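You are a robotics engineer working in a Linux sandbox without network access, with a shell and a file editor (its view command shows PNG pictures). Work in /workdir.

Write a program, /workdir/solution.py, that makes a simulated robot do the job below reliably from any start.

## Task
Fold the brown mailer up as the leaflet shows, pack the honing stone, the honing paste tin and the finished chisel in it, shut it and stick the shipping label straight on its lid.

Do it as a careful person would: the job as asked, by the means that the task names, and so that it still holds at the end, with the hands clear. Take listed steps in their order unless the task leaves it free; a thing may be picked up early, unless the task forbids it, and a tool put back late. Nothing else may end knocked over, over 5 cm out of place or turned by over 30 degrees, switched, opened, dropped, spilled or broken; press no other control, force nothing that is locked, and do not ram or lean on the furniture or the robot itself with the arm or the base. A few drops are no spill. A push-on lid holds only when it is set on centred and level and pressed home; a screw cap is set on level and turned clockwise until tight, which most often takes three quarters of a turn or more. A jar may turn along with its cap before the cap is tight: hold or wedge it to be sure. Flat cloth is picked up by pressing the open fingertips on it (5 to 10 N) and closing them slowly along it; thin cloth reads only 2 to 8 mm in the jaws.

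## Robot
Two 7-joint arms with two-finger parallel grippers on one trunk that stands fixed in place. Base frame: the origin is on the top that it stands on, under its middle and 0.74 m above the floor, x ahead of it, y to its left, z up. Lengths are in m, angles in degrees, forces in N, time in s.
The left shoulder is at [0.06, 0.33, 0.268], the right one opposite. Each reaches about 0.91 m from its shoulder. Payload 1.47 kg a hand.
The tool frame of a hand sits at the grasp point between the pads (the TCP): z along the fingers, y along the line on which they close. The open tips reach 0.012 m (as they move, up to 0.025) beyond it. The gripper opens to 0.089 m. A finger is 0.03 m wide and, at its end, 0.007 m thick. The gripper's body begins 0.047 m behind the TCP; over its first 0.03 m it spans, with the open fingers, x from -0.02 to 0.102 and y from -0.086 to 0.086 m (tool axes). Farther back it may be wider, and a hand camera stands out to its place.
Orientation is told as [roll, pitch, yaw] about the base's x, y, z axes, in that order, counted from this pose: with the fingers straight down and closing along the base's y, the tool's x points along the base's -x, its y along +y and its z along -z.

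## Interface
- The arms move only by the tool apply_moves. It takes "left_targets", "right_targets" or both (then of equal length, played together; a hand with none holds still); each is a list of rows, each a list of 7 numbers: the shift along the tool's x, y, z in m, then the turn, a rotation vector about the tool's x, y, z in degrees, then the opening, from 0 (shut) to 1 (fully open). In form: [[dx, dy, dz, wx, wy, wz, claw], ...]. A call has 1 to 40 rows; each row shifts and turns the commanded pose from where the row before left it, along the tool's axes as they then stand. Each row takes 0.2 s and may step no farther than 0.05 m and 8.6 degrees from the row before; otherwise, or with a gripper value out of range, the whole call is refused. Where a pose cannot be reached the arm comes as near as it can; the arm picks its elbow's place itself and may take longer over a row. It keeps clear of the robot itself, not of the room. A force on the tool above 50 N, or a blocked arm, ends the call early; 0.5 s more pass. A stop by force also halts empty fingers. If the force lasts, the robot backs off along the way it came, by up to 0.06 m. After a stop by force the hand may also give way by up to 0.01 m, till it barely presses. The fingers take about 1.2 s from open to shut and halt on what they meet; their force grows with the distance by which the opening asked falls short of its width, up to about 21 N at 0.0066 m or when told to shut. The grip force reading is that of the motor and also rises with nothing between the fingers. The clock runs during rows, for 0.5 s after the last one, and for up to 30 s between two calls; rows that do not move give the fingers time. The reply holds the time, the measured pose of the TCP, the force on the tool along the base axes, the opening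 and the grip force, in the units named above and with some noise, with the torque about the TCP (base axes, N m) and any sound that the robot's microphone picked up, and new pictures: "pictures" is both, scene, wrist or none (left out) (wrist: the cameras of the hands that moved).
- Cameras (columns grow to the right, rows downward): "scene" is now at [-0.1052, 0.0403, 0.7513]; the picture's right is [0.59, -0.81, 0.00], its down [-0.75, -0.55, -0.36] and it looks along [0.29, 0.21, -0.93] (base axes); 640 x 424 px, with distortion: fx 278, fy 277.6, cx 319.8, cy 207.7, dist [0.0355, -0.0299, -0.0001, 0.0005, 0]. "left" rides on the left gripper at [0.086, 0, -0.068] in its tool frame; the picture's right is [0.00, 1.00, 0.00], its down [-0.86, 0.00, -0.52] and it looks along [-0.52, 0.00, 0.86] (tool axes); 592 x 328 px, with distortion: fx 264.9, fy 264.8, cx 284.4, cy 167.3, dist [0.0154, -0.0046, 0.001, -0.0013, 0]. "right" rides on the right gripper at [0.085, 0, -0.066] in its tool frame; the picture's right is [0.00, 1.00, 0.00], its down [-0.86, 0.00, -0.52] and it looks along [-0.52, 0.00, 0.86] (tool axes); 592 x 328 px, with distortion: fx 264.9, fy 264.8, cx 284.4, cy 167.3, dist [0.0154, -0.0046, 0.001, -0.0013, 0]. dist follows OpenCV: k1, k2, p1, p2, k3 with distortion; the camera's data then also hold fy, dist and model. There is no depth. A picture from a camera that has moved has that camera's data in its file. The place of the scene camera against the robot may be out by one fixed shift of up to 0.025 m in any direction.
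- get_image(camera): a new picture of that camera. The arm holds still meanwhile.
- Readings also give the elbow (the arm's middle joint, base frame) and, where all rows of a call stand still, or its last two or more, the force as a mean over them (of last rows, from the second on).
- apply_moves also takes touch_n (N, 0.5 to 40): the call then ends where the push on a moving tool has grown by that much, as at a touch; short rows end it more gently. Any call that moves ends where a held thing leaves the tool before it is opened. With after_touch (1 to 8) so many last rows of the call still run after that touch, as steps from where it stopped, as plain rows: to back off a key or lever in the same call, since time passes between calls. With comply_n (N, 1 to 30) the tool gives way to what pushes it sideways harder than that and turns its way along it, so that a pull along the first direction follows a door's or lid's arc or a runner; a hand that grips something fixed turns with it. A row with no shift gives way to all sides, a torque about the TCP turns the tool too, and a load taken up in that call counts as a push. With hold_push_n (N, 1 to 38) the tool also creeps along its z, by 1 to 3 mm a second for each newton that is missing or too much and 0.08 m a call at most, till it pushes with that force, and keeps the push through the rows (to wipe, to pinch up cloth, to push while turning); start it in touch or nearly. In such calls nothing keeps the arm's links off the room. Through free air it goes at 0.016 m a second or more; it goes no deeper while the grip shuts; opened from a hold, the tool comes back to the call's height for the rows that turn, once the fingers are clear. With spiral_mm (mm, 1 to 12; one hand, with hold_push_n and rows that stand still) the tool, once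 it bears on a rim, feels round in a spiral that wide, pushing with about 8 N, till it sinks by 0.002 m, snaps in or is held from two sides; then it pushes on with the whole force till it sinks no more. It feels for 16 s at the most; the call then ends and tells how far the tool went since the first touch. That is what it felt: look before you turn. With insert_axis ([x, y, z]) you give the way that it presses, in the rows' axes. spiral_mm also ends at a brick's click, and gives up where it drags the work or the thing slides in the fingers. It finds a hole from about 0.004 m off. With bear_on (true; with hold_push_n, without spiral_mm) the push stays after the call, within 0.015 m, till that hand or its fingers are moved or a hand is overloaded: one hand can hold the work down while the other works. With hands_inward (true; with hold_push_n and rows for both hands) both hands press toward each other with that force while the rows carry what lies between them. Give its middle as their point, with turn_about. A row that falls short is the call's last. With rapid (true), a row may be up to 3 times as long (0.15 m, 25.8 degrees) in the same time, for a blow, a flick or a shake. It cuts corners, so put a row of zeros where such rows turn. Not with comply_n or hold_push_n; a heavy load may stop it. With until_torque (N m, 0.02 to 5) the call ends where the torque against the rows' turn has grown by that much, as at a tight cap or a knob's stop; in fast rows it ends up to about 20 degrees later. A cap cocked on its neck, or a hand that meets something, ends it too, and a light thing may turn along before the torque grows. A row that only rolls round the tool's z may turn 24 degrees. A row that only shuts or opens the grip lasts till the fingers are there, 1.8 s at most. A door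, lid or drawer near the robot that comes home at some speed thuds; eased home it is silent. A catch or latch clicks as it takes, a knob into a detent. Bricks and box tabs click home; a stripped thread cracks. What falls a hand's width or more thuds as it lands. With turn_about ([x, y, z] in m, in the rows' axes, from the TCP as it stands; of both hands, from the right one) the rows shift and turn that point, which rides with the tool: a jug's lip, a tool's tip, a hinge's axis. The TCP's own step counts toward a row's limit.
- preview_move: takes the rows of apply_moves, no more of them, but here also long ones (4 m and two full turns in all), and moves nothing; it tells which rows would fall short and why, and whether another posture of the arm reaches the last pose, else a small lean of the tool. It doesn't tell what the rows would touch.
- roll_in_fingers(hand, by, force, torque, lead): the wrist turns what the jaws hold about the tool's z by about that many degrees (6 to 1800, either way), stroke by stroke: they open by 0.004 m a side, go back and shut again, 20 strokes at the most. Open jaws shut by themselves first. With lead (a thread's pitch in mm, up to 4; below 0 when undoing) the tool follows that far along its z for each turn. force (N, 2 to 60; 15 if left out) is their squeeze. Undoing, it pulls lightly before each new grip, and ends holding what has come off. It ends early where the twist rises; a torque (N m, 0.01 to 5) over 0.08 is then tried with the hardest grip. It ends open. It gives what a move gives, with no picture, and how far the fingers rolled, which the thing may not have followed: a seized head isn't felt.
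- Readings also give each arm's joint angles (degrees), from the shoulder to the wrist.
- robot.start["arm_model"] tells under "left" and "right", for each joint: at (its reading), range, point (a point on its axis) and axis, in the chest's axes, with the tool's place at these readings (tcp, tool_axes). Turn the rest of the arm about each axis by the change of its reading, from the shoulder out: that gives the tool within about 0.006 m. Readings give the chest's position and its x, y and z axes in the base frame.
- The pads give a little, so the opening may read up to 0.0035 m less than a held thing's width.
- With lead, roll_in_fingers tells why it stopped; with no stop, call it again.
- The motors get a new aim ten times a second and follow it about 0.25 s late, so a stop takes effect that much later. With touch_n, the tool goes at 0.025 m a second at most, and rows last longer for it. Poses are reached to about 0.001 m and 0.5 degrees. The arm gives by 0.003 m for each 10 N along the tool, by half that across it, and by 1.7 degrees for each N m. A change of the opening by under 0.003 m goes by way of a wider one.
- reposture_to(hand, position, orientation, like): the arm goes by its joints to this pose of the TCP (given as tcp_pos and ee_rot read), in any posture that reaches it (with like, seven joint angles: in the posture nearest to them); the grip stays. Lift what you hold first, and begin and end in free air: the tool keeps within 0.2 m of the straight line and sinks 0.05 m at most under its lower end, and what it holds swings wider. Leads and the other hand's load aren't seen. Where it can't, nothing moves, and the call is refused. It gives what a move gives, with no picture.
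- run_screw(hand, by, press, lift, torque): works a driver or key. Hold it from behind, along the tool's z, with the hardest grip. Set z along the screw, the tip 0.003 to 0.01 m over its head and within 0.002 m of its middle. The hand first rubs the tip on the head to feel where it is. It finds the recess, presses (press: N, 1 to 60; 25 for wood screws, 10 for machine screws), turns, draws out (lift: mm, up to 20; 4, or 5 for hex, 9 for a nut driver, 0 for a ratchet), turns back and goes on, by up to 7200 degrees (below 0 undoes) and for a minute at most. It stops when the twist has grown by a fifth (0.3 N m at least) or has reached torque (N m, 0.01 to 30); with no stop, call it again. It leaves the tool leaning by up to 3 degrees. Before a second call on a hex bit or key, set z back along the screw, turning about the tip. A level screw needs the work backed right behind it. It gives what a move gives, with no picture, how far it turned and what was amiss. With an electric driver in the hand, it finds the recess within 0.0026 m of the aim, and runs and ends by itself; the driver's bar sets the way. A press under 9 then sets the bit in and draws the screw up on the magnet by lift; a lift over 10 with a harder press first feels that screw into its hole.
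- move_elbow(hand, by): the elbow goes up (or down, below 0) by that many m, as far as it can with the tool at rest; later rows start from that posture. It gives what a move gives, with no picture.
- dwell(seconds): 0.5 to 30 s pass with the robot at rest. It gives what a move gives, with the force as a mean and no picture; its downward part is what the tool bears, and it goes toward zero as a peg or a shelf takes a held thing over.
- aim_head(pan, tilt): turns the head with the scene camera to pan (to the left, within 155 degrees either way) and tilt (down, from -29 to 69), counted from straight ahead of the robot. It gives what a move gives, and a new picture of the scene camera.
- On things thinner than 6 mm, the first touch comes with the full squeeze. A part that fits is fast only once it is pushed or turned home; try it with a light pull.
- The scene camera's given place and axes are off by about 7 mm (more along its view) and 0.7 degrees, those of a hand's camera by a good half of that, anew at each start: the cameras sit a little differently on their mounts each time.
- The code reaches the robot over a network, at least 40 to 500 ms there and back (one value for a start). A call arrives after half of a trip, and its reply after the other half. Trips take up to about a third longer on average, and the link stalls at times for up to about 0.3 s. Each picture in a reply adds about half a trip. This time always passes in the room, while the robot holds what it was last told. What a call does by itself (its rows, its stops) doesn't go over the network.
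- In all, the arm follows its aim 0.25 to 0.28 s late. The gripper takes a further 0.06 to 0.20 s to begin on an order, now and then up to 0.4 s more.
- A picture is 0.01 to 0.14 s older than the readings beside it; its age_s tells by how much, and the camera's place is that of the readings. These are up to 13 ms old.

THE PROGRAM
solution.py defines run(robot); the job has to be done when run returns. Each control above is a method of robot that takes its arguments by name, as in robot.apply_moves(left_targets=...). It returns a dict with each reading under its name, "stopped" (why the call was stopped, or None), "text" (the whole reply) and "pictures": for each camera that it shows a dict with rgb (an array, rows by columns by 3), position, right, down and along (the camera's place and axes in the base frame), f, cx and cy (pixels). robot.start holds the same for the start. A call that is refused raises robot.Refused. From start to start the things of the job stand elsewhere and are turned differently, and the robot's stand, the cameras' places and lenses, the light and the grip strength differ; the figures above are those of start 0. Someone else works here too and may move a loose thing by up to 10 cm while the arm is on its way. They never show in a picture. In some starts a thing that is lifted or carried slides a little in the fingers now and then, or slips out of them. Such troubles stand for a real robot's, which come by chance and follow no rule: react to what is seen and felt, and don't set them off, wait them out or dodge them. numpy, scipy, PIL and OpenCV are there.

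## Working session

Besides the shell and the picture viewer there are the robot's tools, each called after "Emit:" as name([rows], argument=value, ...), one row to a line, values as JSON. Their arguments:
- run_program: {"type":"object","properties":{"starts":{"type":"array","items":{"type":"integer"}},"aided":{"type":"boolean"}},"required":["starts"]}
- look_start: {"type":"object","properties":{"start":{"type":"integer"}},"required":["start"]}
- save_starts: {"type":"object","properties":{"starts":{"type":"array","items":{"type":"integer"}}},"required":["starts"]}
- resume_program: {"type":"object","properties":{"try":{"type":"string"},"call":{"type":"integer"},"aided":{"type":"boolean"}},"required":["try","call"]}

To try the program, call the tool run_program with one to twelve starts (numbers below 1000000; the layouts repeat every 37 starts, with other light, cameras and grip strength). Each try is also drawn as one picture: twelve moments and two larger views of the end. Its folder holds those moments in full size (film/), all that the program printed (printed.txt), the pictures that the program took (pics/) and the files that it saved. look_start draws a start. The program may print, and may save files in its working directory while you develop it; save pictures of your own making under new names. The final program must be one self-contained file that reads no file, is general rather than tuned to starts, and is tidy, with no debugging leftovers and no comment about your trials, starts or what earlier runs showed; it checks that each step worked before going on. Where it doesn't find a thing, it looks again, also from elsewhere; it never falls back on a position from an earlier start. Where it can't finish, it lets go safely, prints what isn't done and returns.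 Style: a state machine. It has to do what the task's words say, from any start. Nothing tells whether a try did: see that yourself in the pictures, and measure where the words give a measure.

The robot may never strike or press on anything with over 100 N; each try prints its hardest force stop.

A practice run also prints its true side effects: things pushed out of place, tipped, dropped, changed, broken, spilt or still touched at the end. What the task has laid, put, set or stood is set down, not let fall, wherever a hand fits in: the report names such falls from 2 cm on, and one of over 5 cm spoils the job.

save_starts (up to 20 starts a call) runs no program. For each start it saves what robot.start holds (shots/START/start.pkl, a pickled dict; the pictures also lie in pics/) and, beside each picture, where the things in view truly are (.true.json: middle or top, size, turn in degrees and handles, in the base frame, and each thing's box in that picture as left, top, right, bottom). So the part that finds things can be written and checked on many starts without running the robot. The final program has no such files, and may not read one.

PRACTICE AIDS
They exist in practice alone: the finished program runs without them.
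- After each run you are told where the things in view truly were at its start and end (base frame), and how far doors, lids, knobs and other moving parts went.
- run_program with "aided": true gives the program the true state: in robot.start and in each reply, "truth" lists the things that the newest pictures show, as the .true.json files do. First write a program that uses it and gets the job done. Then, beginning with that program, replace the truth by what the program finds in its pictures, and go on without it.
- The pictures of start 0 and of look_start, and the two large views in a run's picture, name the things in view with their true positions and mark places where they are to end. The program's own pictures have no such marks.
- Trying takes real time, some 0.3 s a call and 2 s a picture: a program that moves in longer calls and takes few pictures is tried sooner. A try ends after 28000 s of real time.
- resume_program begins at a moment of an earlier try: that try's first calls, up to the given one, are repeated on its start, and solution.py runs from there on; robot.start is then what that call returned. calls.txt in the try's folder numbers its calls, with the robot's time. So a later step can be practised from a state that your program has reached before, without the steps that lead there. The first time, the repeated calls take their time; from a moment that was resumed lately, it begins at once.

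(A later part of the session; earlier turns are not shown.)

```bash
cd /workdir; ls; wc -l src/*.py dev.py kin.py lib0.py; cat src/a_core.py
```

```text
__pycache__
dev.py
kin.py
lib0.py
lib1.py
pics
runs
shots
solution.py
src
start0
state
tools
v
  316 src/a_core.py
  118 src/b_mailer.py
  355 src/e_fold.py
   41 src/f_room.py
  107 src/g_pack.py
   67 src/h_label.py
   79 dev.py
   23 kin.py
   48 lib0.py
 1154 total
import re

import cv2
import numpy as np
from scipy import ndimage, optimize, spatial
from scipy.spatial.transform import Rotation

HANDS = ("left", "right")
EX, EY, UP = np.eye(3)
SPAN = 0.089                        # full opening of a gripper
HOME_AXES = np.diag([-1.0, 1.0, -1.0])
SHOULDER = {"left": np.array([0.06, 0.33, 0.268]), "right": np.array([0.06, -0.33, 0.268])}
PARK = {"left": np.array([0.36, 0.48, 0.24]), "right": np.array([0.36, -0.48, 0.24])}
STILL = [(None,)]                   # a waypoint that stays where it is


class Failed(Exception):
    """A step could not be done, or its check showed that it did not work."""


# ---------------------------------------------------------------- geometry

def vec(*values):
    return np.array(values, float)


def unit(v):
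    return np.asarray(v, float) / np.linalg.norm(v)


def turn(axis, degrees):
    return Rotation.from_rotvec(np.radians(degrees) * unit(axis)).as_matrix()


def sin(degrees):
    return np.sin(np.radians(degrees))


def cos(degrees):
    return np.cos(np.radians(degrees))


def heading(v):
    return float(np.degrees(np.arctan2(v[1], v[0])))


def wrap(degrees, period=360.0):
    return (degrees + period / 2) % period - period / 2


def angle_between(a, b):
    return np.degrees(Rotation.from_matrix(a.T @ b).magnitude())


def tool_axes(camera_side, lean_to=None, lean=0.0):
    """Fingers down, camera toward camera_side, then the wrist leaned toward lean_to."""
    x = unit(vec(camera_side[0], camera_side[1], 0))
    axes = np.stack([x, np.cross(-UP, x), -UP], 1)
    return axes if lean_to is None else turn(np.cross(UP, lean_to), lean) @ axes


def tip_reach(grip):
    """How far the fingertips stand beyond the TCP at this opening."""
    return np.interp(grip, [0, .12, .25, .38, .5, .62, .75, .88, 1],
                     [24.3, 24.9, 25.1, 24.8, 23.8, 22.1, 19.6, 16.2, 12.3]) / 1000


def tip_offset(axes, grip, side=None):
    """From the TCP to midway between the tips, or to the pad's end of the finger that lies toward side."""
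    across = 0.0 if side is None else np.sign(axes[:, 1] @ side) * grip * SPAN / 2
    return axes @ vec(0, across, tip_reach(grip))


def tip_at(point, axes, grip, side=None):
    """The waypoint that puts that tip at point."""
    return point - tip_offset(axes, grip, side), axes, grip


def hand_points(grip):
    """Points on the fingers and the body of a hand, in its tool frame."""
    half, reach = grip * SPAN * 500, tip_reach(grip) * 1000
    finger = [(x, half + y, s) for x in (-15, -5, 5, 15) for y in (0, 6) for s in range(0, 39, 2)]
    back = [(half + 13, s) for s in range(8, 49, 2)] + [(half + 13 + 3.5 * k, 48 + k) for k in range(1, 11)]
    finger += [(x, y, s) for x in (-7, 7) for y, s in back + [(half + 48, 65), (half + 48, 72)]]
    points = [(x, side * y, reach - s) for x, y, s in finger for side in (1, -1)]
    for xs, y, zs in (((-28, 37), 52, (-46, -156)), ((-55, -30), 18, (-81, -118)), ((72, 115), 20, (-64, -101))):
        points += [(x, across, z) for x in np.linspace(*xs, 4) for across in np.linspace(-y, y, 5) for z in np.linspace(*zs, 6)]
    return np.array(points) / 1000


def other(hand):
    return "right" if hand == "left" else "left"


def side_of(hand):
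    return 1 if hand == "left" else -1


# ---------------------------------------------------------------- the arms

def column(x, y, radius, top):
    return np.array([(x + radius * cos(a), y + radius * sin(a), z)
                     for a in range(0, 360, 30) for z in np.arange(0, top, 0.025)])


TRUNK = np.vstack([column(-0.014, 0, 0.055, 0.6), column(0.06, 0.33, 0.065, 0.34), column(0.06, -0.33, 0.065, 0.34)])


def arm_balls(hand, position, axes, grip):
    """Balls (centres, radii) that enclose a hand, its wrist and its forearm, the elbow being up."""
    half = grip * SPAN / 2
    pairs = [(0, half + 0.004, 0.012, 0.017), (0, half + 0.009, -0.015, 0.017), (0, half + 0.035, -0.045, 0.02),
             (0, 0.022, -0.07, 0.038), (0, 0.018, -0.125, 0.04)]
    balls = np.array(pairs + [(x, -y, z, r) for x, y, z, r in pairs]
                     + [(-0.04, 0, -0.1, 0.027), (0.094, 0, -0.082, 0.03), (0.06, 0, -0.105, 0.015),
                        (0, 0, -0.175, 0.048), (0, 0, -0.225, 0.05), (0, 0, -0.265, 0.05)])
    knee = position - 0.247 * axes[:, 2]
    outward = (knee - SHOULDER[hand]) * vec(1, 1, 0)
    wrist = knee - 0.076 * unit(outward - axes[:, 2] * (outward @ axes[:, 2]))
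    reach = wrist - SHOULDER[hand]
    length = np.clip(np.linalg.norm(reach), 0.13, 0.64)
    along = (0.298 ** 2 - 0.351 ** 2 + length ** 2) / (2 * length)
    upward = unit(UP - unit(reach) * unit(reach)[2])
    elbow = SHOULDER[hand] + unit(reach) * along + upward * np.sqrt(0.298 ** 2 - along ** 2)
    forearm = wrist + np.outer((0, 0.2, 0.4, 0.7, 1), elbow - wrist)
    return np.vstack([position + balls[:, :3] @ axes.T, forearm]), np.r_[balls[:, 3], 0.06, 0.055, 0.055, 0.06, 0.065]


def arm_gap(hand, pose, other_pose):
    """How far apart the arms are, with hand at pose and the other one at other_pose."""
    (centres, radii), (others, other_radii) = arm_balls(hand, *pose), arm_balls(other(hand), *other_pose)
    return (np.linalg.norm(centres[:, None] - others, axis=2) - radii[:, None] - other_radii).min()


class Rig:
    """The robot, with the commanded pose of each hand kept in the base frame."""

    def __init__(self, robot):
        self.robot = robot
        self.reply = robot.start
        self.aim, self.grip = {}, {}
        self.loaded = set()         # hands whose commanded pose has crept away in a force-controlled move
        self.load = {hand: np.zeros((0, 3)) for hand in HANDS}      # points of what a hand carries, in its tool frame
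        self.keep_off()
        for hand in HANDS:
            self.resync(hand)
            self.grip[hand] = float(np.clip(self.width(hand) / SPAN, 0, 1))

    def call(self, name, **arguments):
        self.reply = {**self.reply, **getattr(self.robot, name)(**arguments)}
        return self.reply

    def pose(self, hand):
        axes = Rotation.from_euler("xyz", self.reply[hand + "_ee_rot"], degrees=True).as_matrix()
        return vec(*self.reply[hand + "_tcp_pos"]), axes @ HOME_AXES

    def width(self, hand):
        return self.reply[hand + "_gripper_width"]

    def force(self, hand):
        return vec(*self.reply[hand + "_wrist_force"])

    def tip(self, hand, side=None):
        position, axes = self.pose(hand)
        return position + tip_offset(axes, self.width(hand) / SPAN, side)

    def resync(self, hand):
        self.aim[hand] = self.pose(hand)

    def _poses(self, hand, waypoints, step, swing):
        """One pose per row. A waypoint is (position, axes, grip); what is left out or None stays."""
        position, axes = self.aim[hand]
        grip, poses = self.grip[hand], []
        for waypoint in waypoints:
            given = (*waypoint, None, None)[:3]
            goal, goal_axes, grip = (old if new is None else new for new, old in zip(given, (position, axes, grip)))
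            spin = Rotation.from_matrix(axes.T @ goal_axes).as_rotvec()
            rows = max(np.linalg.norm(goal - position) / step, np.degrees(np.linalg.norm(spin)) / swing)
            rows = max(1, int(np.ceil(rows - 1e-6)))
            for part in np.arange(1, rows + 1) / rows:
                poses.append((position + (goal - position) * part,
                              axes @ Rotation.from_rotvec(spin * part).as_matrix(), grip))
            position, axes = goal, goal_axes
        return poses

    def play(self, paths, step=0.045, swing=8.4, carrying=False, **options):
        """Runs waypoints for one or both hands. Returns why the move ended early, or None.
        Card that slips off the fingers ends it only when they are carrying."""
        plans = {hand: self._poses(hand, path, step, swing) for hand, path in paths.items()}
        length = max(len(plan) for plan in plans.values())
        for plan in plans.values():
            plan += plan[-1:] * (length - len(plan))
        for first in range(0, length, 40):
            targets = {}
            for hand, plan in plans.items():
                rows = targets[hand + "_targets"] = []
                for goal, goal_axes, grip in plan[first:first + 40]:
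                    position, axes = self.aim[hand]
                    spin = np.degrees(Rotation.from_matrix(axes.T @ goal_axes).as_rotvec())
                    rows.append([float(v) for v in (*(axes.T @ (goal - position)), *spin, grip)])
                    self.aim[hand], self.grip[hand] = (goal, goal_axes), grip
            reply = self.call("apply_moves", **targets, **options)
            reason = reply["stopped"] or ("out of reach" if "out of reach" in reply["text"] else None)
            for hand in plans:
                if "hold_push_n" in options:
                    self.loaded.add(hand)
                if reason or hand in self.loaded:
                    self.resync(hand)
                if "hold_push_n" not in options:
                    self.loaded.discard(hand)
            if reason and "held thing left" in reason and not carrying:
                row = re.search(r"row (\d+)", reason)
                rest = first + int(row[1]) - 1 if row else min(first + 40, length) - 1
                return self.play({hand: plan[rest:] for hand, plan in plans.items()}, step, swing, **options)
            if reason:
                return reason
        return None

    def together(self, paths, **options):
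        """As play, where nothing but a touch that was asked for may end the move. Tells whether one did."""
        reason = self.play(paths, **options)
        if reason and "changed by as much as was asked" not in reason:
            raise Failed("a move ended early: " + reason)
        return bool(reason)

    def move(self, hand, waypoints, **options):
        return self.together({hand: waypoints}, **options)

    def shift(self, hand, by, grip=None, **options):
        return self.move(hand, [(self.aim[hand][0] + by, None, grip)], **options)

    def set_grip(self, hand, grip):
        return self.move(hand, [(None, None, grip)])

    def route(self, hand, goal, height, vias=()):
        """Waypoints up to height, round the shoulder and down to goal. The wrist rolls the way that
        its last joint allows: all along the way, or between the two places vias."""
        position, axes = self.aim[hand]
        shoulder = SHOULDER[hand]

        def polar(place, tool):
            lean = Rotation.align_vectors([tool[:, 2]], [-UP])[0]
            bearing = heading(place - 0.25 * tool[:, 2] - shoulder)
            roll = wrap(bearing - heading(lean.inv().apply(tool[:, 0])))
            return vec(np.hypot(*(place - shoulder)[:2]), heading(place - shoulder), max(place[2], height),
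                       *lean.as_rotvec(), bearing, roll)

        def pose(radius, azimuth, z, lean_x, lean_y, lean_z, bearing, roll):
            place = vec(shoulder[0] + radius * cos(azimuth), shoulder[1] + radius * sin(azimuth), z)
            upright = tool_axes((cos(bearing - roll), sin(bearing - roll)))
            return place, Rotation.from_rotvec((lean_x, lean_y, lean_z)).as_matrix() @ upright

        stops = [polar(position, axes), polar(*goal[:2])]
        joint = -side_of(hand) * self.reply[hand + "_joint angles"][6]
        if abs(stops[0][7]) > 120 and abs(joint) > 120:
            stops[0][7] = joint + wrap(stops[0][7] - joint)
        stops[1:1] = [np.r_[polar(via, HOME_AXES)[:7], stop[7]] for via, stop in zip(vias, stops)]
        path = [(*pose(*stops[0]), self.grip[hand])] if position[2] < height - 0.002 else []
        for first, last in zip(stops, stops[1:]):
            (p, a), (q, b) = pose(*first), pose(*last)
            roll = abs(last[7] - first[7] - last[6] + first[6]) + np.degrees(np.linalg.norm((last - first)[3:6])) / 2
            rows = int(np.ceil(max(np.linalg.norm(q - p) / 0.042, roll / 8, angle_between(a, b) / 8, 1)))
            path += [(*pose(*(first + (last - first) * part / rows)), goal[2]) for part in range(1, rows + 1)]
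        return path + [goal]

    def travel(self, hand, goal, height=0.0):
        """Brings a hand to goal through free air, at that height at least, and clear of the other arm
        and of what stands about."""
        start, end = self.aim[hand][0], goal[0]
        near_start, near_end = (SHOULDER[hand] * vec(1, 1, 0) + 0.28 * unit((p - SHOULDER[hand]) * vec(1, 1, 0))
                                for p in (start, end))
        ends = [(pose, self.gaps(hand, pose) - 0.005) for pose in ((*self.aim[hand], self.grip[hand]), goal)]

        def free(pose):
            """Near its ends the way may be as narrow as it is there."""
            needed = [gaps + 0.2 * np.hypot(*(pose[0] - at[0])[:2]) + 0.0002 * angle_between(pose[1], at[1])
                      for at, gaps in ends]
            return (self.gaps(hand, pose) >= np.min(needed + [vec(0.035, 0.018)], axis=0)).all()

        for vias in ((), (start, start), (end, end), (near_start, end), (start, near_end),
                     (near_start, near_end), (PARK[hand], PARK[hand])):
            for level in np.arange(max(height, min(start[2], end[2])), 0.42, 0.04):
                path = self.route(hand, goal, level, vias)
                if all(free(pose) for pose in self._poses(hand, path, 0.02, 10)):
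                    return self.move(hand, path)
        raise Failed("no free way was found for the " + hand + " hand")

    def gaps(self, hand, pose):
        """How far that hand would be from the other arm, and from what stands about."""
        centres, radii = arm_balls(hand, *pose)
        centres = np.vstack([centres, pose[0] + self.load[hand] @ pose[1].T])
        radii = np.r_[radii, np.full(len(self.load[hand]), 0.015)]
        return vec(arm_gap(hand, pose, (*self.aim[other(hand)], self.grip[other(hand)])),
                   (self.obstacles.query(centres)[0] - radii).min())

    def keep_off(self, *point_sets):
        self.obstacles = spatial.cKDTree(np.vstack([TRUNK, *point_sets]))

    def park(self, hand, height=0.2):
        self.travel(hand, (PARK[hand], tool_axes(EX), self.grip[hand]), height)

    def push(self, hand, waypoints, direction, force, **options):
        """Runs waypoints while the hand keeps up a force along direction."""
        axis = [float(v) for v in self.aim[hand][1].T @ unit(direction)]
        return self.move(hand, waypoints, hold_push_n=force, insert_axis=axis, **options)

    def press(self, hand, force, bias=0.0):
        """From just above a surface: down to the touch, then a push that lasts while the other hand works.
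        The arm pushes askew at first; that is taken out, but for the sideways force bias."""
        if not self.shift(hand, -0.03 * UP, touch_n=4, step=0.005):
            raise Failed("nothing was felt under the holding hand")
        self.push(hand, STILL * 4, -UP, force, bear_on=True)
        for _ in range(2):
            askew = self.force(hand) * vec(1, 1, 0) + bias
            if np.linalg.norm(askew) > 2:
                self.push(hand, [(self.aim[hand][0] + 0.00055 * askew,)] + STILL * 2, -UP, force, bear_on=True)
```

```bash
cd /workdir; cat src/b_mailer.py src/e_fold.py
```

```text
# ---------------------------------------------------------------- the mailer

CARD = 0.003
FRONT, BACK, LID, TUCK = 0.0615, -0.0617, -0.125, -0.243        # creases of the flat blank, along its x
EAR, SIDE, TOP, INNER, WING = 0.1049, 0.1083, 0.1713, 0.1781, 0.097     # and along its y
WALL = 0.063
SIDE_REACH = 0.239
SIDES = (1, -1)


def blank_panels():
    """name: (parent, a point of the crease, the way from it to the free edge, outline), as the blank lies flat.
    Its x runs from the middle of the base to the front wall, its y to the left."""
    def mirrored(half):
        return half + [(x, -y) for x, y in half[::-1]]

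    def both_ends(half):
        return half + [(-x, y) for x, y in half[::-1]]

    panels = {"base": (None, None, None, mirrored([(61.5, 108.3), (-61.7, 108.3)])),
              "front": ("base", FRONT * EX, EX, mirrored([(61.5, 104.9), (124.5, 104.9)])),
              "back": ("base", BACK * EX, -EX, mirrored([(-61.7, 104.9), (-125, 104.9)])),
              "lid": ("back", LID * EX, -EX, mirrored([(-125, 97), (-243, 97)])),
              "tuck": ("lid", TUCK * EX, -EX, mirrored([(-243, 92), (-288, 92), (-300, 80)]))}
    ear = [(65, 104.9), (65, 162), (105, 162), (121, 145), (121, 104.9)]
    for side in SIDES:
        for name, parent, crease, outline in (
                ("front ear", "front", EAR, ear), ("back ear", "back", EAR, [(-x, y) for x, y in ear]),
                ("outer", "base", SIDE, both_ends([(63, 108.3), (63, 171.3)])),
                ("top", ("outer", side), TOP, both_ends([(60, 171.3), (60, 178.1)])),
                ("inner", ("top", side), INNER, both_ends([(58, 178.1), (55, 239)])),
                ("wing", "lid", WING, [(-125, 97), (-140, 125), (-178, 150), (-219, 150), (-240, 97)])):
            panels[name, side] = (parent, side * crease * EY, side * EY, [(x, side * y) for x, y in outline])
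    return {name: (*panel[:3], np.array(panel[3]) / 1000) for name, panel in panels.items()}


PANELS = blank_panels()


class Mailer:
    """Where the mailer stands and how far each crease is folded, in degrees."""

    def __init__(self, centre, facing, folds=None):
        self.centre, self.facing = vec(centre[0], centre[1], 0), facing
        self.x, self.y = vec(cos(facing), sin(facing), 0), vec(-sin(facing), cos(facing), 0)
        self.folds = {name: 0.0 for name in PANELS if name != "base"} | (folds or {})

    def folded(self, folds):
        return Mailer(self.centre, self.facing, self.folds | folds)

    def moved(self, centre, facing):
        return Mailer(centre, facing, self.folds)

    def at(self, x, y, z=0.0):
        return self.centre + x * self.x + y * self.y + z * UP

    def local(self, points):
        return (points - self.centre) @ np.stack([self.x, self.y, UP], 1)

    def frame(self, name):
        """Rotation and shift that take a panel from the flat blank, whose mid-plane is z = 0, to its place."""
        parent, crease, outward, _ = PANELS[name]
        if parent is None:
            return np.stack([self.x, self.y, UP], 1), self.centre + CARD / 2 * UP
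        rotation, shift = self.frame(parent)
        fold = turn(np.cross(outward, UP), self.folds[name])
        return rotation @ fold, shift + rotation @ (crease - fold @ crease)

    def on(self, name, x, y, inward=0.0):
        rotation, shift = self.frame(name)
        return rotation @ vec(x, y, inward) + shift

    def against(self, name, x, y, axes, grip=0.0, finger=None, face=-1):
        """The waypoint at which a hand, or its finger that lies toward finger, just touches a panel's outer (-1)
        or inner (1) face, with the tip beside that place of the panel."""
        rotation, shift = self.frame(name)
        position, points = tip_at(self.on(name, x, y), axes, grip, finger)[0], hand_points(grip)
        if finger is not None:
            points = points[points[:, 1] * (axes[:, 1] @ finger) > 0]
        away = face * rotation[:, 2]
        away = unit(away - max(0, away @ axes[:, 2]) * axes[:, 2])
        local, local_away = (position + points @ axes.T - shift) @ rotation, away @ rotation
        needed = (face * CARD / 2 - local[:, 2]) / local_away[2]
        meets = within(PANELS[name][3], (local + np.outer(needed, local_away))[:, :2])
        return position + needed[meets].max(initial=0) * away, axes, grip

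    def points(self, spacing=0.02):
        """Points all over the card."""
        found = []
        for name, (*_, outline) in PANELS.items():
            rotation, shift = self.frame(name)
            found.append(spread(outline, spacing) @ rotation[:, :2].T + shift)
        return np.vstack(found)


def within(outline, points):
    """Which of the points lie in a convex outline."""
    edges = np.roll(outline, -1, 0) - outline
    away = points[:, None] - outline
    turns = edges[:, 0] * away[..., 1] - edges[:, 1] * away[..., 0]
    return (turns >= 0).all(1) | (turns <= 0).all(1)


def spread(outline, spacing):
    """Points along a convex outline and within it."""
    rim = np.vstack([np.linspace(a, b, int(np.linalg.norm(b - a) / spacing) + 2)[:-1]
                     for a, b in zip(outline, np.roll(outline, -1, 0))])
    middle = outline.mean(0)
    rings = int(np.ptp(outline, axis=0).min() / 2 / spacing) + 1
    return np.vstack([middle + (rim - middle) * part / rings for part in range(1, rings + 1)] + [middle])


def arc(outward, degrees, radius, behind=0.0):
    """From a level crease to a point of its flap, which lay toward outward and is folded up by degrees;
    behind is the distance from the flap's mid-plane toward its outer face."""
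    return (radius * cos(degrees) + behind * sin(degrees)) * outward + (radius * sin(degrees) - behind * cos(degrees)) * UP


# ---------------------------------------------------------------- folding

def near_hand(side):
    """The hand on that side of the mailer."""
    return "left" if side > 0 else "right"


def keyframes(table, count):
    """Evenly spaced rows between the rows of a table."""
    table = np.array(table, float)
    at = np.linspace(0, len(table) - 1, count)
    return np.stack([np.interp(at, np.arange(len(table)), column) for column in table.T], 1)


class Folding:
    """The steps of the leaflet up to the open tray."""

    def hold_down(self, hand, spot, axes, force, bias=0.0):
        self.rig.travel(hand, tip_at(spot + 0.018 * UP, axes, 0))
        self.rig.press(hand, force, bias)

    def lift_off(self, hand, by=0.05, grip=None):
        """Draws a hand back along its fingers."""
        self.rig.shift(hand, -by * self.rig.aim[hand][1][:, 2], grip)

    def pry(self, hand, crease, outward, reach, force, angle, camera_side):
        """Bends up a flap that lies flat: the flank of the shut fingers presses on its cut edge and takes it along."""
        rig = self.rig
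        rig.travel(hand, tip_at(crease + (reach + 0.021) * outward + 0.011 * UP, tool_axes(camera_side), 0))
        rig.shift(hand, -0.017 * UP, touch_n=2, step=0.004)
        floor = rig.pose(hand)[0][2]
        for _ in range(6):
            before = rig.pose(hand)[0]
            level = rig.aim[hand][0] + (floor + 0.0004 - before[2]) * UP
            felt = rig.move(hand, [(level,), (level - 0.009 * outward,)], touch_n=2.5, step=0.002)
            if felt and (before - rig.pose(hand)[0]) @ outward < 0.0012:
                break
        else:
            raise Failed("the edge of the card was not felt")
        for part in (0.6, 1):
            rig.push(hand, STILL * 3, -outward - 0.2 * UP, part * force)
        seated = rig.aim[hand][0] - arc(outward, 0, reach)
        rig.push(hand, [(seated + arc(outward, a, reach),) for a in np.linspace(0, angle, 11)[1:]],
                          -arc(outward, angle / 3, 1), force)
        rig.shift(hand, arc(outward, 0, reach + 0.012) - arc(outward, angle, reach) * vec(1, 1, 0), step=0.015)

    def raise_front_wall(self):
        rig, box = self.rig, self.box
        side = 1 if box.centre[1] > 0 else -1
        hand, holder = near_hand(side), near_hand(-side)
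        rig.park(hand)
        top = tip_at(box.at(FRONT + 0.062, 0.028 * side, 0.04), tool_axes(box.x), 0)
        for y, lean in ((0.01, 0), (-0.005, 0), (-0.005, 8), (-0.01, 14), (-0.015, 20), (-0.02, 26)):
            spot, axes = box.at(-0.018, y * side), tool_axes(side * box.y, -side * box.y, lean)
            if arm_gap(hand, top, tip_at(spot, axes, 0)) > 0:
                break
        self.hold_down(holder, spot, axes, 26, 6 * box.x)
        self.pry(hand, box.on("base", FRONT, 0.028 * side), box.x, WALL, 13, 40, box.x)
        box = self.look()
        if box.folds["front"] < 7:
            raise Failed("the front wall did not come up")
        crease, axes = box.on("base", FRONT, 0.06 * side), tool_axes(-side * box.y, box.x, 25)

        def under(angle, depth):
            return tip_at(crease + arc(box.x, angle, WALL, CARD / 2) + depth * axes[:, 2], axes, 0.33, box.x)
        rig.travel(hand, tip_at(crease + (WALL + 0.008) * box.x + 0.002 * UP, axes, 0.33, box.x))
        rig.move(hand, [tip_at(crease + (WALL - 0.003) * box.x + 0.002 * UP, axes, 0.33, box.x)] + STILL, step=0.005)
        rig.move(hand, [under(*at) for at in ((14, 0.007), (22, 0.008), (30, 0.01), (40, 0.014), (50, 0.021),
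                                              (58, 0.028), (63, 0.033))], step=0.01)
        rig.move(hand, [self.on_front_wall(box, side, 65, 0.2)], step=0.004)
        rig.set_grip(hand, 0)
        if rig.width(hand) < 0.001:
            raise Failed("the front wall was not caught")
        self.lift_off(holder, 0.12)
        goal, self.side = self.room_for_lid()
        self.box = box = self.slide(hand, side, box, goal, 65).folded({"front": 65})
        self.look()
        self.rig.travel(holder, tip_at(box.at(-0.15, -0.07 * side, 0.005), tool_axes(-side * box.y, -side * box.y, 12), 0))

        def lifted(tilt):
            place, axes, grip = self.on_front_wall(box, side, 65 - tilt * 2 / 3)
            crease, rotation = box.on("base", BACK, 0), turn(-box.y, tilt)
            return crease + rotation @ (place - crease) + 0.003 * sin(tilt) * UP, rotation @ axes, grip
        rig.move(hand, [lifted(tilt) for tilt in np.linspace(0, 90, 16)])
        self.look()
        rig.move(hand, [lifted(tilt) for tilt in np.linspace(90, 42, 7)])
        self.lift_off(holder, 0.2)
        rig.move(hand, [lifted(tilt) for tilt in np.linspace(42, 0, 7)])
        self.look()
        rig.move(hand, [self.on_front_wall(box, side, a) for a in (72, 80, 88, 95, 102, 94, 86, 78, 70, 60)])
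        rig.set_grip(hand, 0.3)
        self.lift_off(hand)
        self.look()

    def on_front_wall(self, box, side, angle, grip=0):
        """The waypoint of a hand that has the front wall, at that angle, between its fingers."""
        return tip_at(box.on("base", FRONT, 0.06 * side) + arc(box.x, angle, 0.03),
                      tool_axes(-side * box.y, box.x, 90 - angle), grip)

    def slide(self, hand, side, box, goal, angle):
        """Draws the mailer over the table by its front wall."""
        way = [box.moved(box.centre + (goal.centre - box.centre) * part, box.facing + (goal.facing - box.facing) * part)
               for part in np.linspace(0, 1, 6)]
        poses = [self.on_front_wall(stop, side, angle) for stop in way]
        self.rig.move(hand, [(place + 0.003 * UP, axes, grip) for place, axes, grip in poses] + poses[-1:],
                      step=0.015, swing=3)
        return way[-1]

    def front_path(self, box, side):
        axes = tool_axes(box.x)
        return [box.folded({"front": angle}).against("front", FRONT + reach, 0.088 * side, axes)
                for angle, reach in keyframes([(box.folds["front"] - 10, 0.036), (85, 0.046), (120, 0.05), (140, 0.054)], 16)]

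    def back_path(self, box, side):
        axes, rest, way = tool_axes(side * box.y), box.folds["back"], []
        for back, lid, reach, y in keyframes([(rest - 8, 0, 0.115, 0.131), ((rest + 85) / 2, 13, 0.146, 0.131), (85, 17, 0.15, 0.131),
                                              (107, 20, 0.14, 0.126), (120, 12, 0.1, 0.104), (131, 4, 0.066, 0.088),
                                              (142, 0, 0.054, 0.085)], 25):
            bent = box.folded({"back": back, "lid": lid})
            name = ("wing", side) if y > WING + 0.007 else "lid" if reach > WALL else "back"
            way.append(bent.against(name, BACK - reach, y * side, axes))
        return way

    def crease(self, hand, goal):
        """Presses on till the hand is there, although the arm gives."""
        for force in (20, 27, 31, 35, 38):
            short = goal - self.rig.pose(hand)[0]
            if short[2] > -0.002:
                break
            self.rig.push(hand, STILL * 4, short * vec(1, 1, 0) + 1.3 * short[2] * UP, force)

    def raise_back_wall(self):
        rig, box, side = self.rig, self.box, self.side
        hand, holder = near_hand(-side), near_hand(side)
        self.hold_down(holder, box.at(0.01, 0.185 * side), tool_axes(box.x, side * box.y, 39), 18)
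        way = self.front_path(box, side)
        rig.travel(hand, way[0])
        rig.move(hand, way, step=0.015)
        self.crease(hand, self.look().folded({"front": 160}).against("front", FRONT + 0.055, 0.088 * side, way[0][1])[0])
        self.look()
        rig.move(hand, way[:4:-1] + [(way[5][0] + 0.04 * UP,)])
        box = self.look()
        way = self.back_path(box, side)
        rig.travel(hand, way[0])
        for k in (0, 7, 14):
            rig.move(hand, way[k:k + 7], step=0.02)
            self.look()
        rig.move(hand, way[21:], step=0.01)
        self.look()
        rig.move(hand, way[20:3:-1], step=0.03)
        self.lift_off(holder)
        rig.shift(hand, -0.02 * box.x + 0.03 * UP)
        self.look()

    @staticmethod
    def holding(box, side, angle, grip=0.0):
        """The waypoint of the hand on that side when it holds the front wall at that angle."""
        return tip_at(box.on("base", FRONT, 0.03 * side) + arc(box.x, angle, 0.024),
                      turn(box.y, 90 - angle) @ tool_axes(side * box.y, side * box.y, 22), grip)

    def take_front_wall(self, side):
        rig, hand, box = self.rig, near_hand(side), self.box
        place, axes, grip = self.holding(box, side, box.folds["front"], grip=0.4)
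        rig.travel(hand, (place - 0.065 * axes[:, 2], axes, grip))
        rig.move(hand, [(place,)], step=0.02)
        rig.set_grip(hand, 0)
        if rig.width(hand) < 0.001:
            raise Failed("the front wall was not caught")
        self.held = side
        return self.look()

    def carry(self, goal):
        """Slides the mailer to goal by the front wall."""
        box = self.box
        way = [self.holding(box.moved(box.centre + (goal.centre - box.centre) * part, box.facing + (goal.facing - box.facing) * part),
                            self.held, box.folds["front"]) for part in np.linspace(0, 1, 6)]
        self.rig.move(near_hand(self.held), [(place + 0.002 * UP, axes) for place, axes, _ in way] + way[-1:], step=0.025, swing=5)
        self.box = box.moved(goal.centre, goal.facing)
        return self.look()

    def leave_front_wall(self):
        self.rig.set_grip(near_hand(self.held), 0.4)
        self.lift_off(near_hand(self.held), 0.07)

    def ear_path(self, box, end, side):
        """The hand leans out of the way of the lid and its wing."""
        name, way = ("front ear" if end > 0 else "back ear", side), []
        table = [(0, 90, 14), (168, 90, 14)] if end > 0 else [(0, 90, 47), (45, 90, 44), (88, 85, 30), (132, 75, 18), (176, 60, 16)]
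        for angle, bearing, lean in keyframes(table, 21):
            axes = tool_axes(box.x, cos(bearing) * box.x + sin(bearing) * side * box.y, lean)
            way.append(box.folded({name: angle}).against(name, end * 0.087, side * (EAR + 0.04), axes))
        behind = 0.014 + 0.057 * sin(max(0, -box.folds[name]))
        return [(way[0][0] + end * behind * box.x, *way[0][1:])] + way

    def fold_ears(self, side):
        rig, hand = self.rig, near_hand(side)
        for end in (-1, 1):
            way = self.ear_path(self.box, end, side)
            rig.travel(hand, (way[0][0] - 0.05 * way[0][1][:, 2], *way[0][1:]))
            rig.move(hand, way + STILL, step=0.02)
            self.look()
            rig.move(hand, way[:-10:-1])
            self.lift_off(hand, 0.065)
            self.look()

    def side_path(self, box, side):
        """The inner finger lifts the side, lays it over the ears and rolls its end down, while the outer one backs the wall."""
        way, inward = [], -side * box.y
        for outer, top, inner, reach, lean, grip in keyframes([
                (14, 6, 6, 0.04, 45, 0), (50, 8, 8, 0.04, 42, 0), (88, 10, 10, 0.04, 32, 0.3),
                (91, 45, 15, 0.041, 30, 0.72), (91, 70, 20, 0.041, 26, 0.72)], 21):
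            bent = box.folded({("outer", side): outer, ("top", side): top, ("inner", side): inner})
            way.append(bent.against(("inner", side), 0.014, side * (INNER + reach), tool_axes(box.x, -inward, lean), grip, inward))
        for down, reach, lean in keyframes([(8, 0.043, 24), (28, 0.048, 17), (48, 0.053, 8), (66, 0.057, 0)], 16):
            bent = box.folded({("outer", side): 90, ("top", side): 90, ("inner", side): down})
            tip = bent.on(("inner", side), 0.014, side * (INNER + reach), -CARD / 2)
            grip = (SIDE + CARD / 2 - side * box.local(tip)[1]) / cos(lean) / SPAN
            way.append(tip_at(tip, tool_axes(box.x, -inward, lean), grip, inward))
        return way

    def take_back_ear(self, side):
        """Grips that back ear and draws the back wall upright by it."""
        rig, hand, box = self.rig, near_hand(side), self.box

        def on_ear(back, ear, grip=0.0):
            bent = box.folded({"back": back, ("back ear", side): ear})
            rotation = bent.frame(("back ear", side))[0]
            along, down = side * rotation[:, 1], rotation[:, 0]
            axes = np.stack([along, np.cross(down, along), down], 1) @ turn(EY, -22)
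            return tip_at(bent.on(("back ear", side), BACK - 0.02, side * (EAR + 0.033)), axes, grip)
        place, axes, grip = on_ear(box.folds["back"], 90, 0.33)
        rig.travel(hand, (place - 0.06 * axes[:, 2], axes, grip))
        rig.move(hand, [(place,)], step=0.02)
        rig.set_grip(hand, 0)
        if rig.width(hand) < 0.001:
            raise Failed("the back ear was not caught")
        rig.move(hand, [on_ear(back, 90) for back in np.linspace(box.folds["back"], 84, 7)])
        self.look()

    def fold_side(self, side):
        rig, hand, holder, box = self.rig, near_hand(side), near_hand(-side), self.box
        way = self.side_path(box, side)
        below = tip_at(box.at(0.014, side * (SIDE_REACH - 0.019), 0.02), way[0][1], 0)
        rig.travel(hand, (below[0] + 0.03 * side * box.y + 0.004 * UP, *below[1:]))
        (place, axes), crease = rig.aim[holder], box.on("base", 0, -side * SIDE)
        lift = [(crease + rotation @ (place - crease), rotation @ axes)
                for rotation in (turn(side * box.x, tilt) for tilt in np.linspace(0, 10, 6))]
        rig.move(holder, lift)
        rig.move(hand, [below], step=0.015)
        self.look()
        rig.together({holder: lift[::-1], hand: [(below[0] + (way[0][0] - below[0]) * part,) for part in np.linspace(0, 1, 6) ** 2]})
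        self.look()
        rig.move(hand, way[:6], step=0.02)
        self.look()
        rig.move(hand, way[6:11], step=0.02)
        self.look()
        for k in range(11, 37, 9):
            felt = rig.move(hand, way[k:k + 9], step=0.015, touch_n=18)
            self.look()
            if felt:
                raise Failed("the side would not roll")
        shut = tip_at(box.at(0.014, side * EAR, 0.011), tool_axes(box.x), 0.1)
        rig.move(hand, [(way[-1][0] + (shut[0] - way[-1][0]) * part, None, way[-1][2] * (1 - part)) for part in (0.2, 0.4, 0.6, 0.8, 1)] + STILL * 3)
        self.look()
        for force in (8, 14, 20):
            if rig.width(hand) < 0.0112:
                break
            rig.push(hand, STILL * 6, side * box.y, force)
            self.look()

    def bend_lid_back(self, side):
        """Makes room above the tray."""
        rig, hand, box = self.rig, near_hand(side), self.box
        way = [box.folded({"lid": angle}).against("tuck", -0.278, 0.03 * side, tool_axes(box.x), face=1)
               for angle in np.linspace(box.folds["lid"] + 8, -42, 9)]
        rig.travel(hand, way[0])
        rig.move(hand, way + way[-2::-1], step=0.03)
        self.lift_off(hand, 0.04)
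        self.look()

    def seat_side(self, side):
        """Lets go of a rolled side and presses its tabs home. The hand stays there to hold the tray."""
        rig, hand, box = self.rig, near_hand(side), self.box
        rig.set_grip(hand, 0.3)
        rig.move(hand, [(rig.aim[hand][0] + 0.07 * UP,), tip_at(box.at(0.014, side * EAR, 0.08), tool_axes(box.x, side * box.y, 10), 0)] + STILL)
        rig.press(hand, 22)
        self.look()

    def fold_wing(self, side):
        rig, hand, box = self.rig, near_hand(side), self.box

        def on_wing(lid, angle, grip=0.0):
            bent = box.folded({"lid": lid, ("wing", side): angle})
            rotation = bent.frame(("wing", side))[0]
            outward, down = side * rotation[:, 1], rotation[:, 0]
            axes = np.stack([outward, np.cross(down, outward), down], 1) @ turn(EY, -12)
            return tip_at(bent.on(("wing", side), -0.198, side * 0.132), axes, grip)
        upright = 90 - box.folds["back"]
        place, axes, grip = on_wing((box.folds["lid"] + upright) / 2, 0, 0.55)
        rig.travel(hand, (place - 0.055 * axes[:, 2], axes, grip))
        rig.move(hand, [(place,)], step=0.03)
        rig.set_grip(hand, 0)
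        if rig.width(hand) < 0.001:
            raise Failed("the wing was not caught")
        rig.move(hand, [on_wing(upright, angle) for angle in np.linspace(0, 125, 17)])
        self.look()
        rig.move(hand, [on_wing(upright, angle) for angle in np.linspace(125, 68, 8)])
        rig.set_grip(hand, 0.3)
        self.lift_off(hand, 0.07)
        self.look()

    def pinch_path(self, box, side):
        """From the side, one finger lays the wing against the lid while the other comes to back the lid."""
        way, lid = [], box.frame("lid")[0]
        normal, down = lid[:, 2], lid[:, 0]
        axes = np.stack([side * box.y, np.cross(down, side * box.y), down], 1) @ turn(EY, -55)
        for angle, spare in keyframes([(box.folds["wing", side] - 14, 0.014), (90, 0.012), (125, 0.004), (160, 0)], 13):
            bent = box.folded({("wing", side): angle})
            place = bent.against(("wing", side), -0.198, side * (WING + 0.039), axes, 0.4, normal)[0]
            pad = place + tip_offset(axes, 0.4, normal)
            grip = ((pad - box.on("lid", LID, 0, -CARD / 2)) @ normal + spare) / SPAN
            way.append(tip_at(pad, axes, grip, normal))
        return way

    def pinch_wing(self, side):
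        rig, hand = self.rig, near_hand(side)
        way = self.pinch_path(self.box, side)
        rig.travel(hand, (way[0][0] + 0.03 * side * self.box.y, *way[0][1:]))
        rig.move(hand, way + STILL * 4, step=0.01)
        self.look()
        rig.move(hand, way[:1:-1] + [(way[0][0] + 0.02 * side * self.box.y,)])
        self.look()

    def fold_tuck(self, side):
        rig, hand, box = self.rig, near_hand(side), self.box

        def on_tuck(lid, angle, grip=0.0):
            bent = box.folded({"lid": lid, "tuck": angle})
            down = bent.frame("tuck")[0][:, 0]
            return tip_at(bent.on("tuck", TUCK - 0.027, side * 0.03), np.stack([side * box.y, np.cross(down, side * box.y), down], 1), grip)
        lid = box.folds["lid"]
        place, axes, grip = on_tuck(lid, (90 - box.folds["back"] - lid) / 2, 0.6)
        rig.travel(hand, (place - 0.05 * axes[:, 2], axes, grip))
        rig.move(hand, [(place,)], step=0.03)
        rig.set_grip(hand, 0)
        if rig.width(hand) < 0.001:
            raise Failed("the tuck was not caught")
        rig.move(hand, [on_tuck(*at) for at in keyframes([(lid, 10), (-48, 55), (-52, 104)], 15)])
        self.look()
        rig.move(hand, [on_tuck(*at) for at in keyframes([(-52, 104), (-20, 55)], 6)])
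        rig.set_grip(hand, 0.3)
        self.lift_off(hand, 0.05)
        self.look()
```

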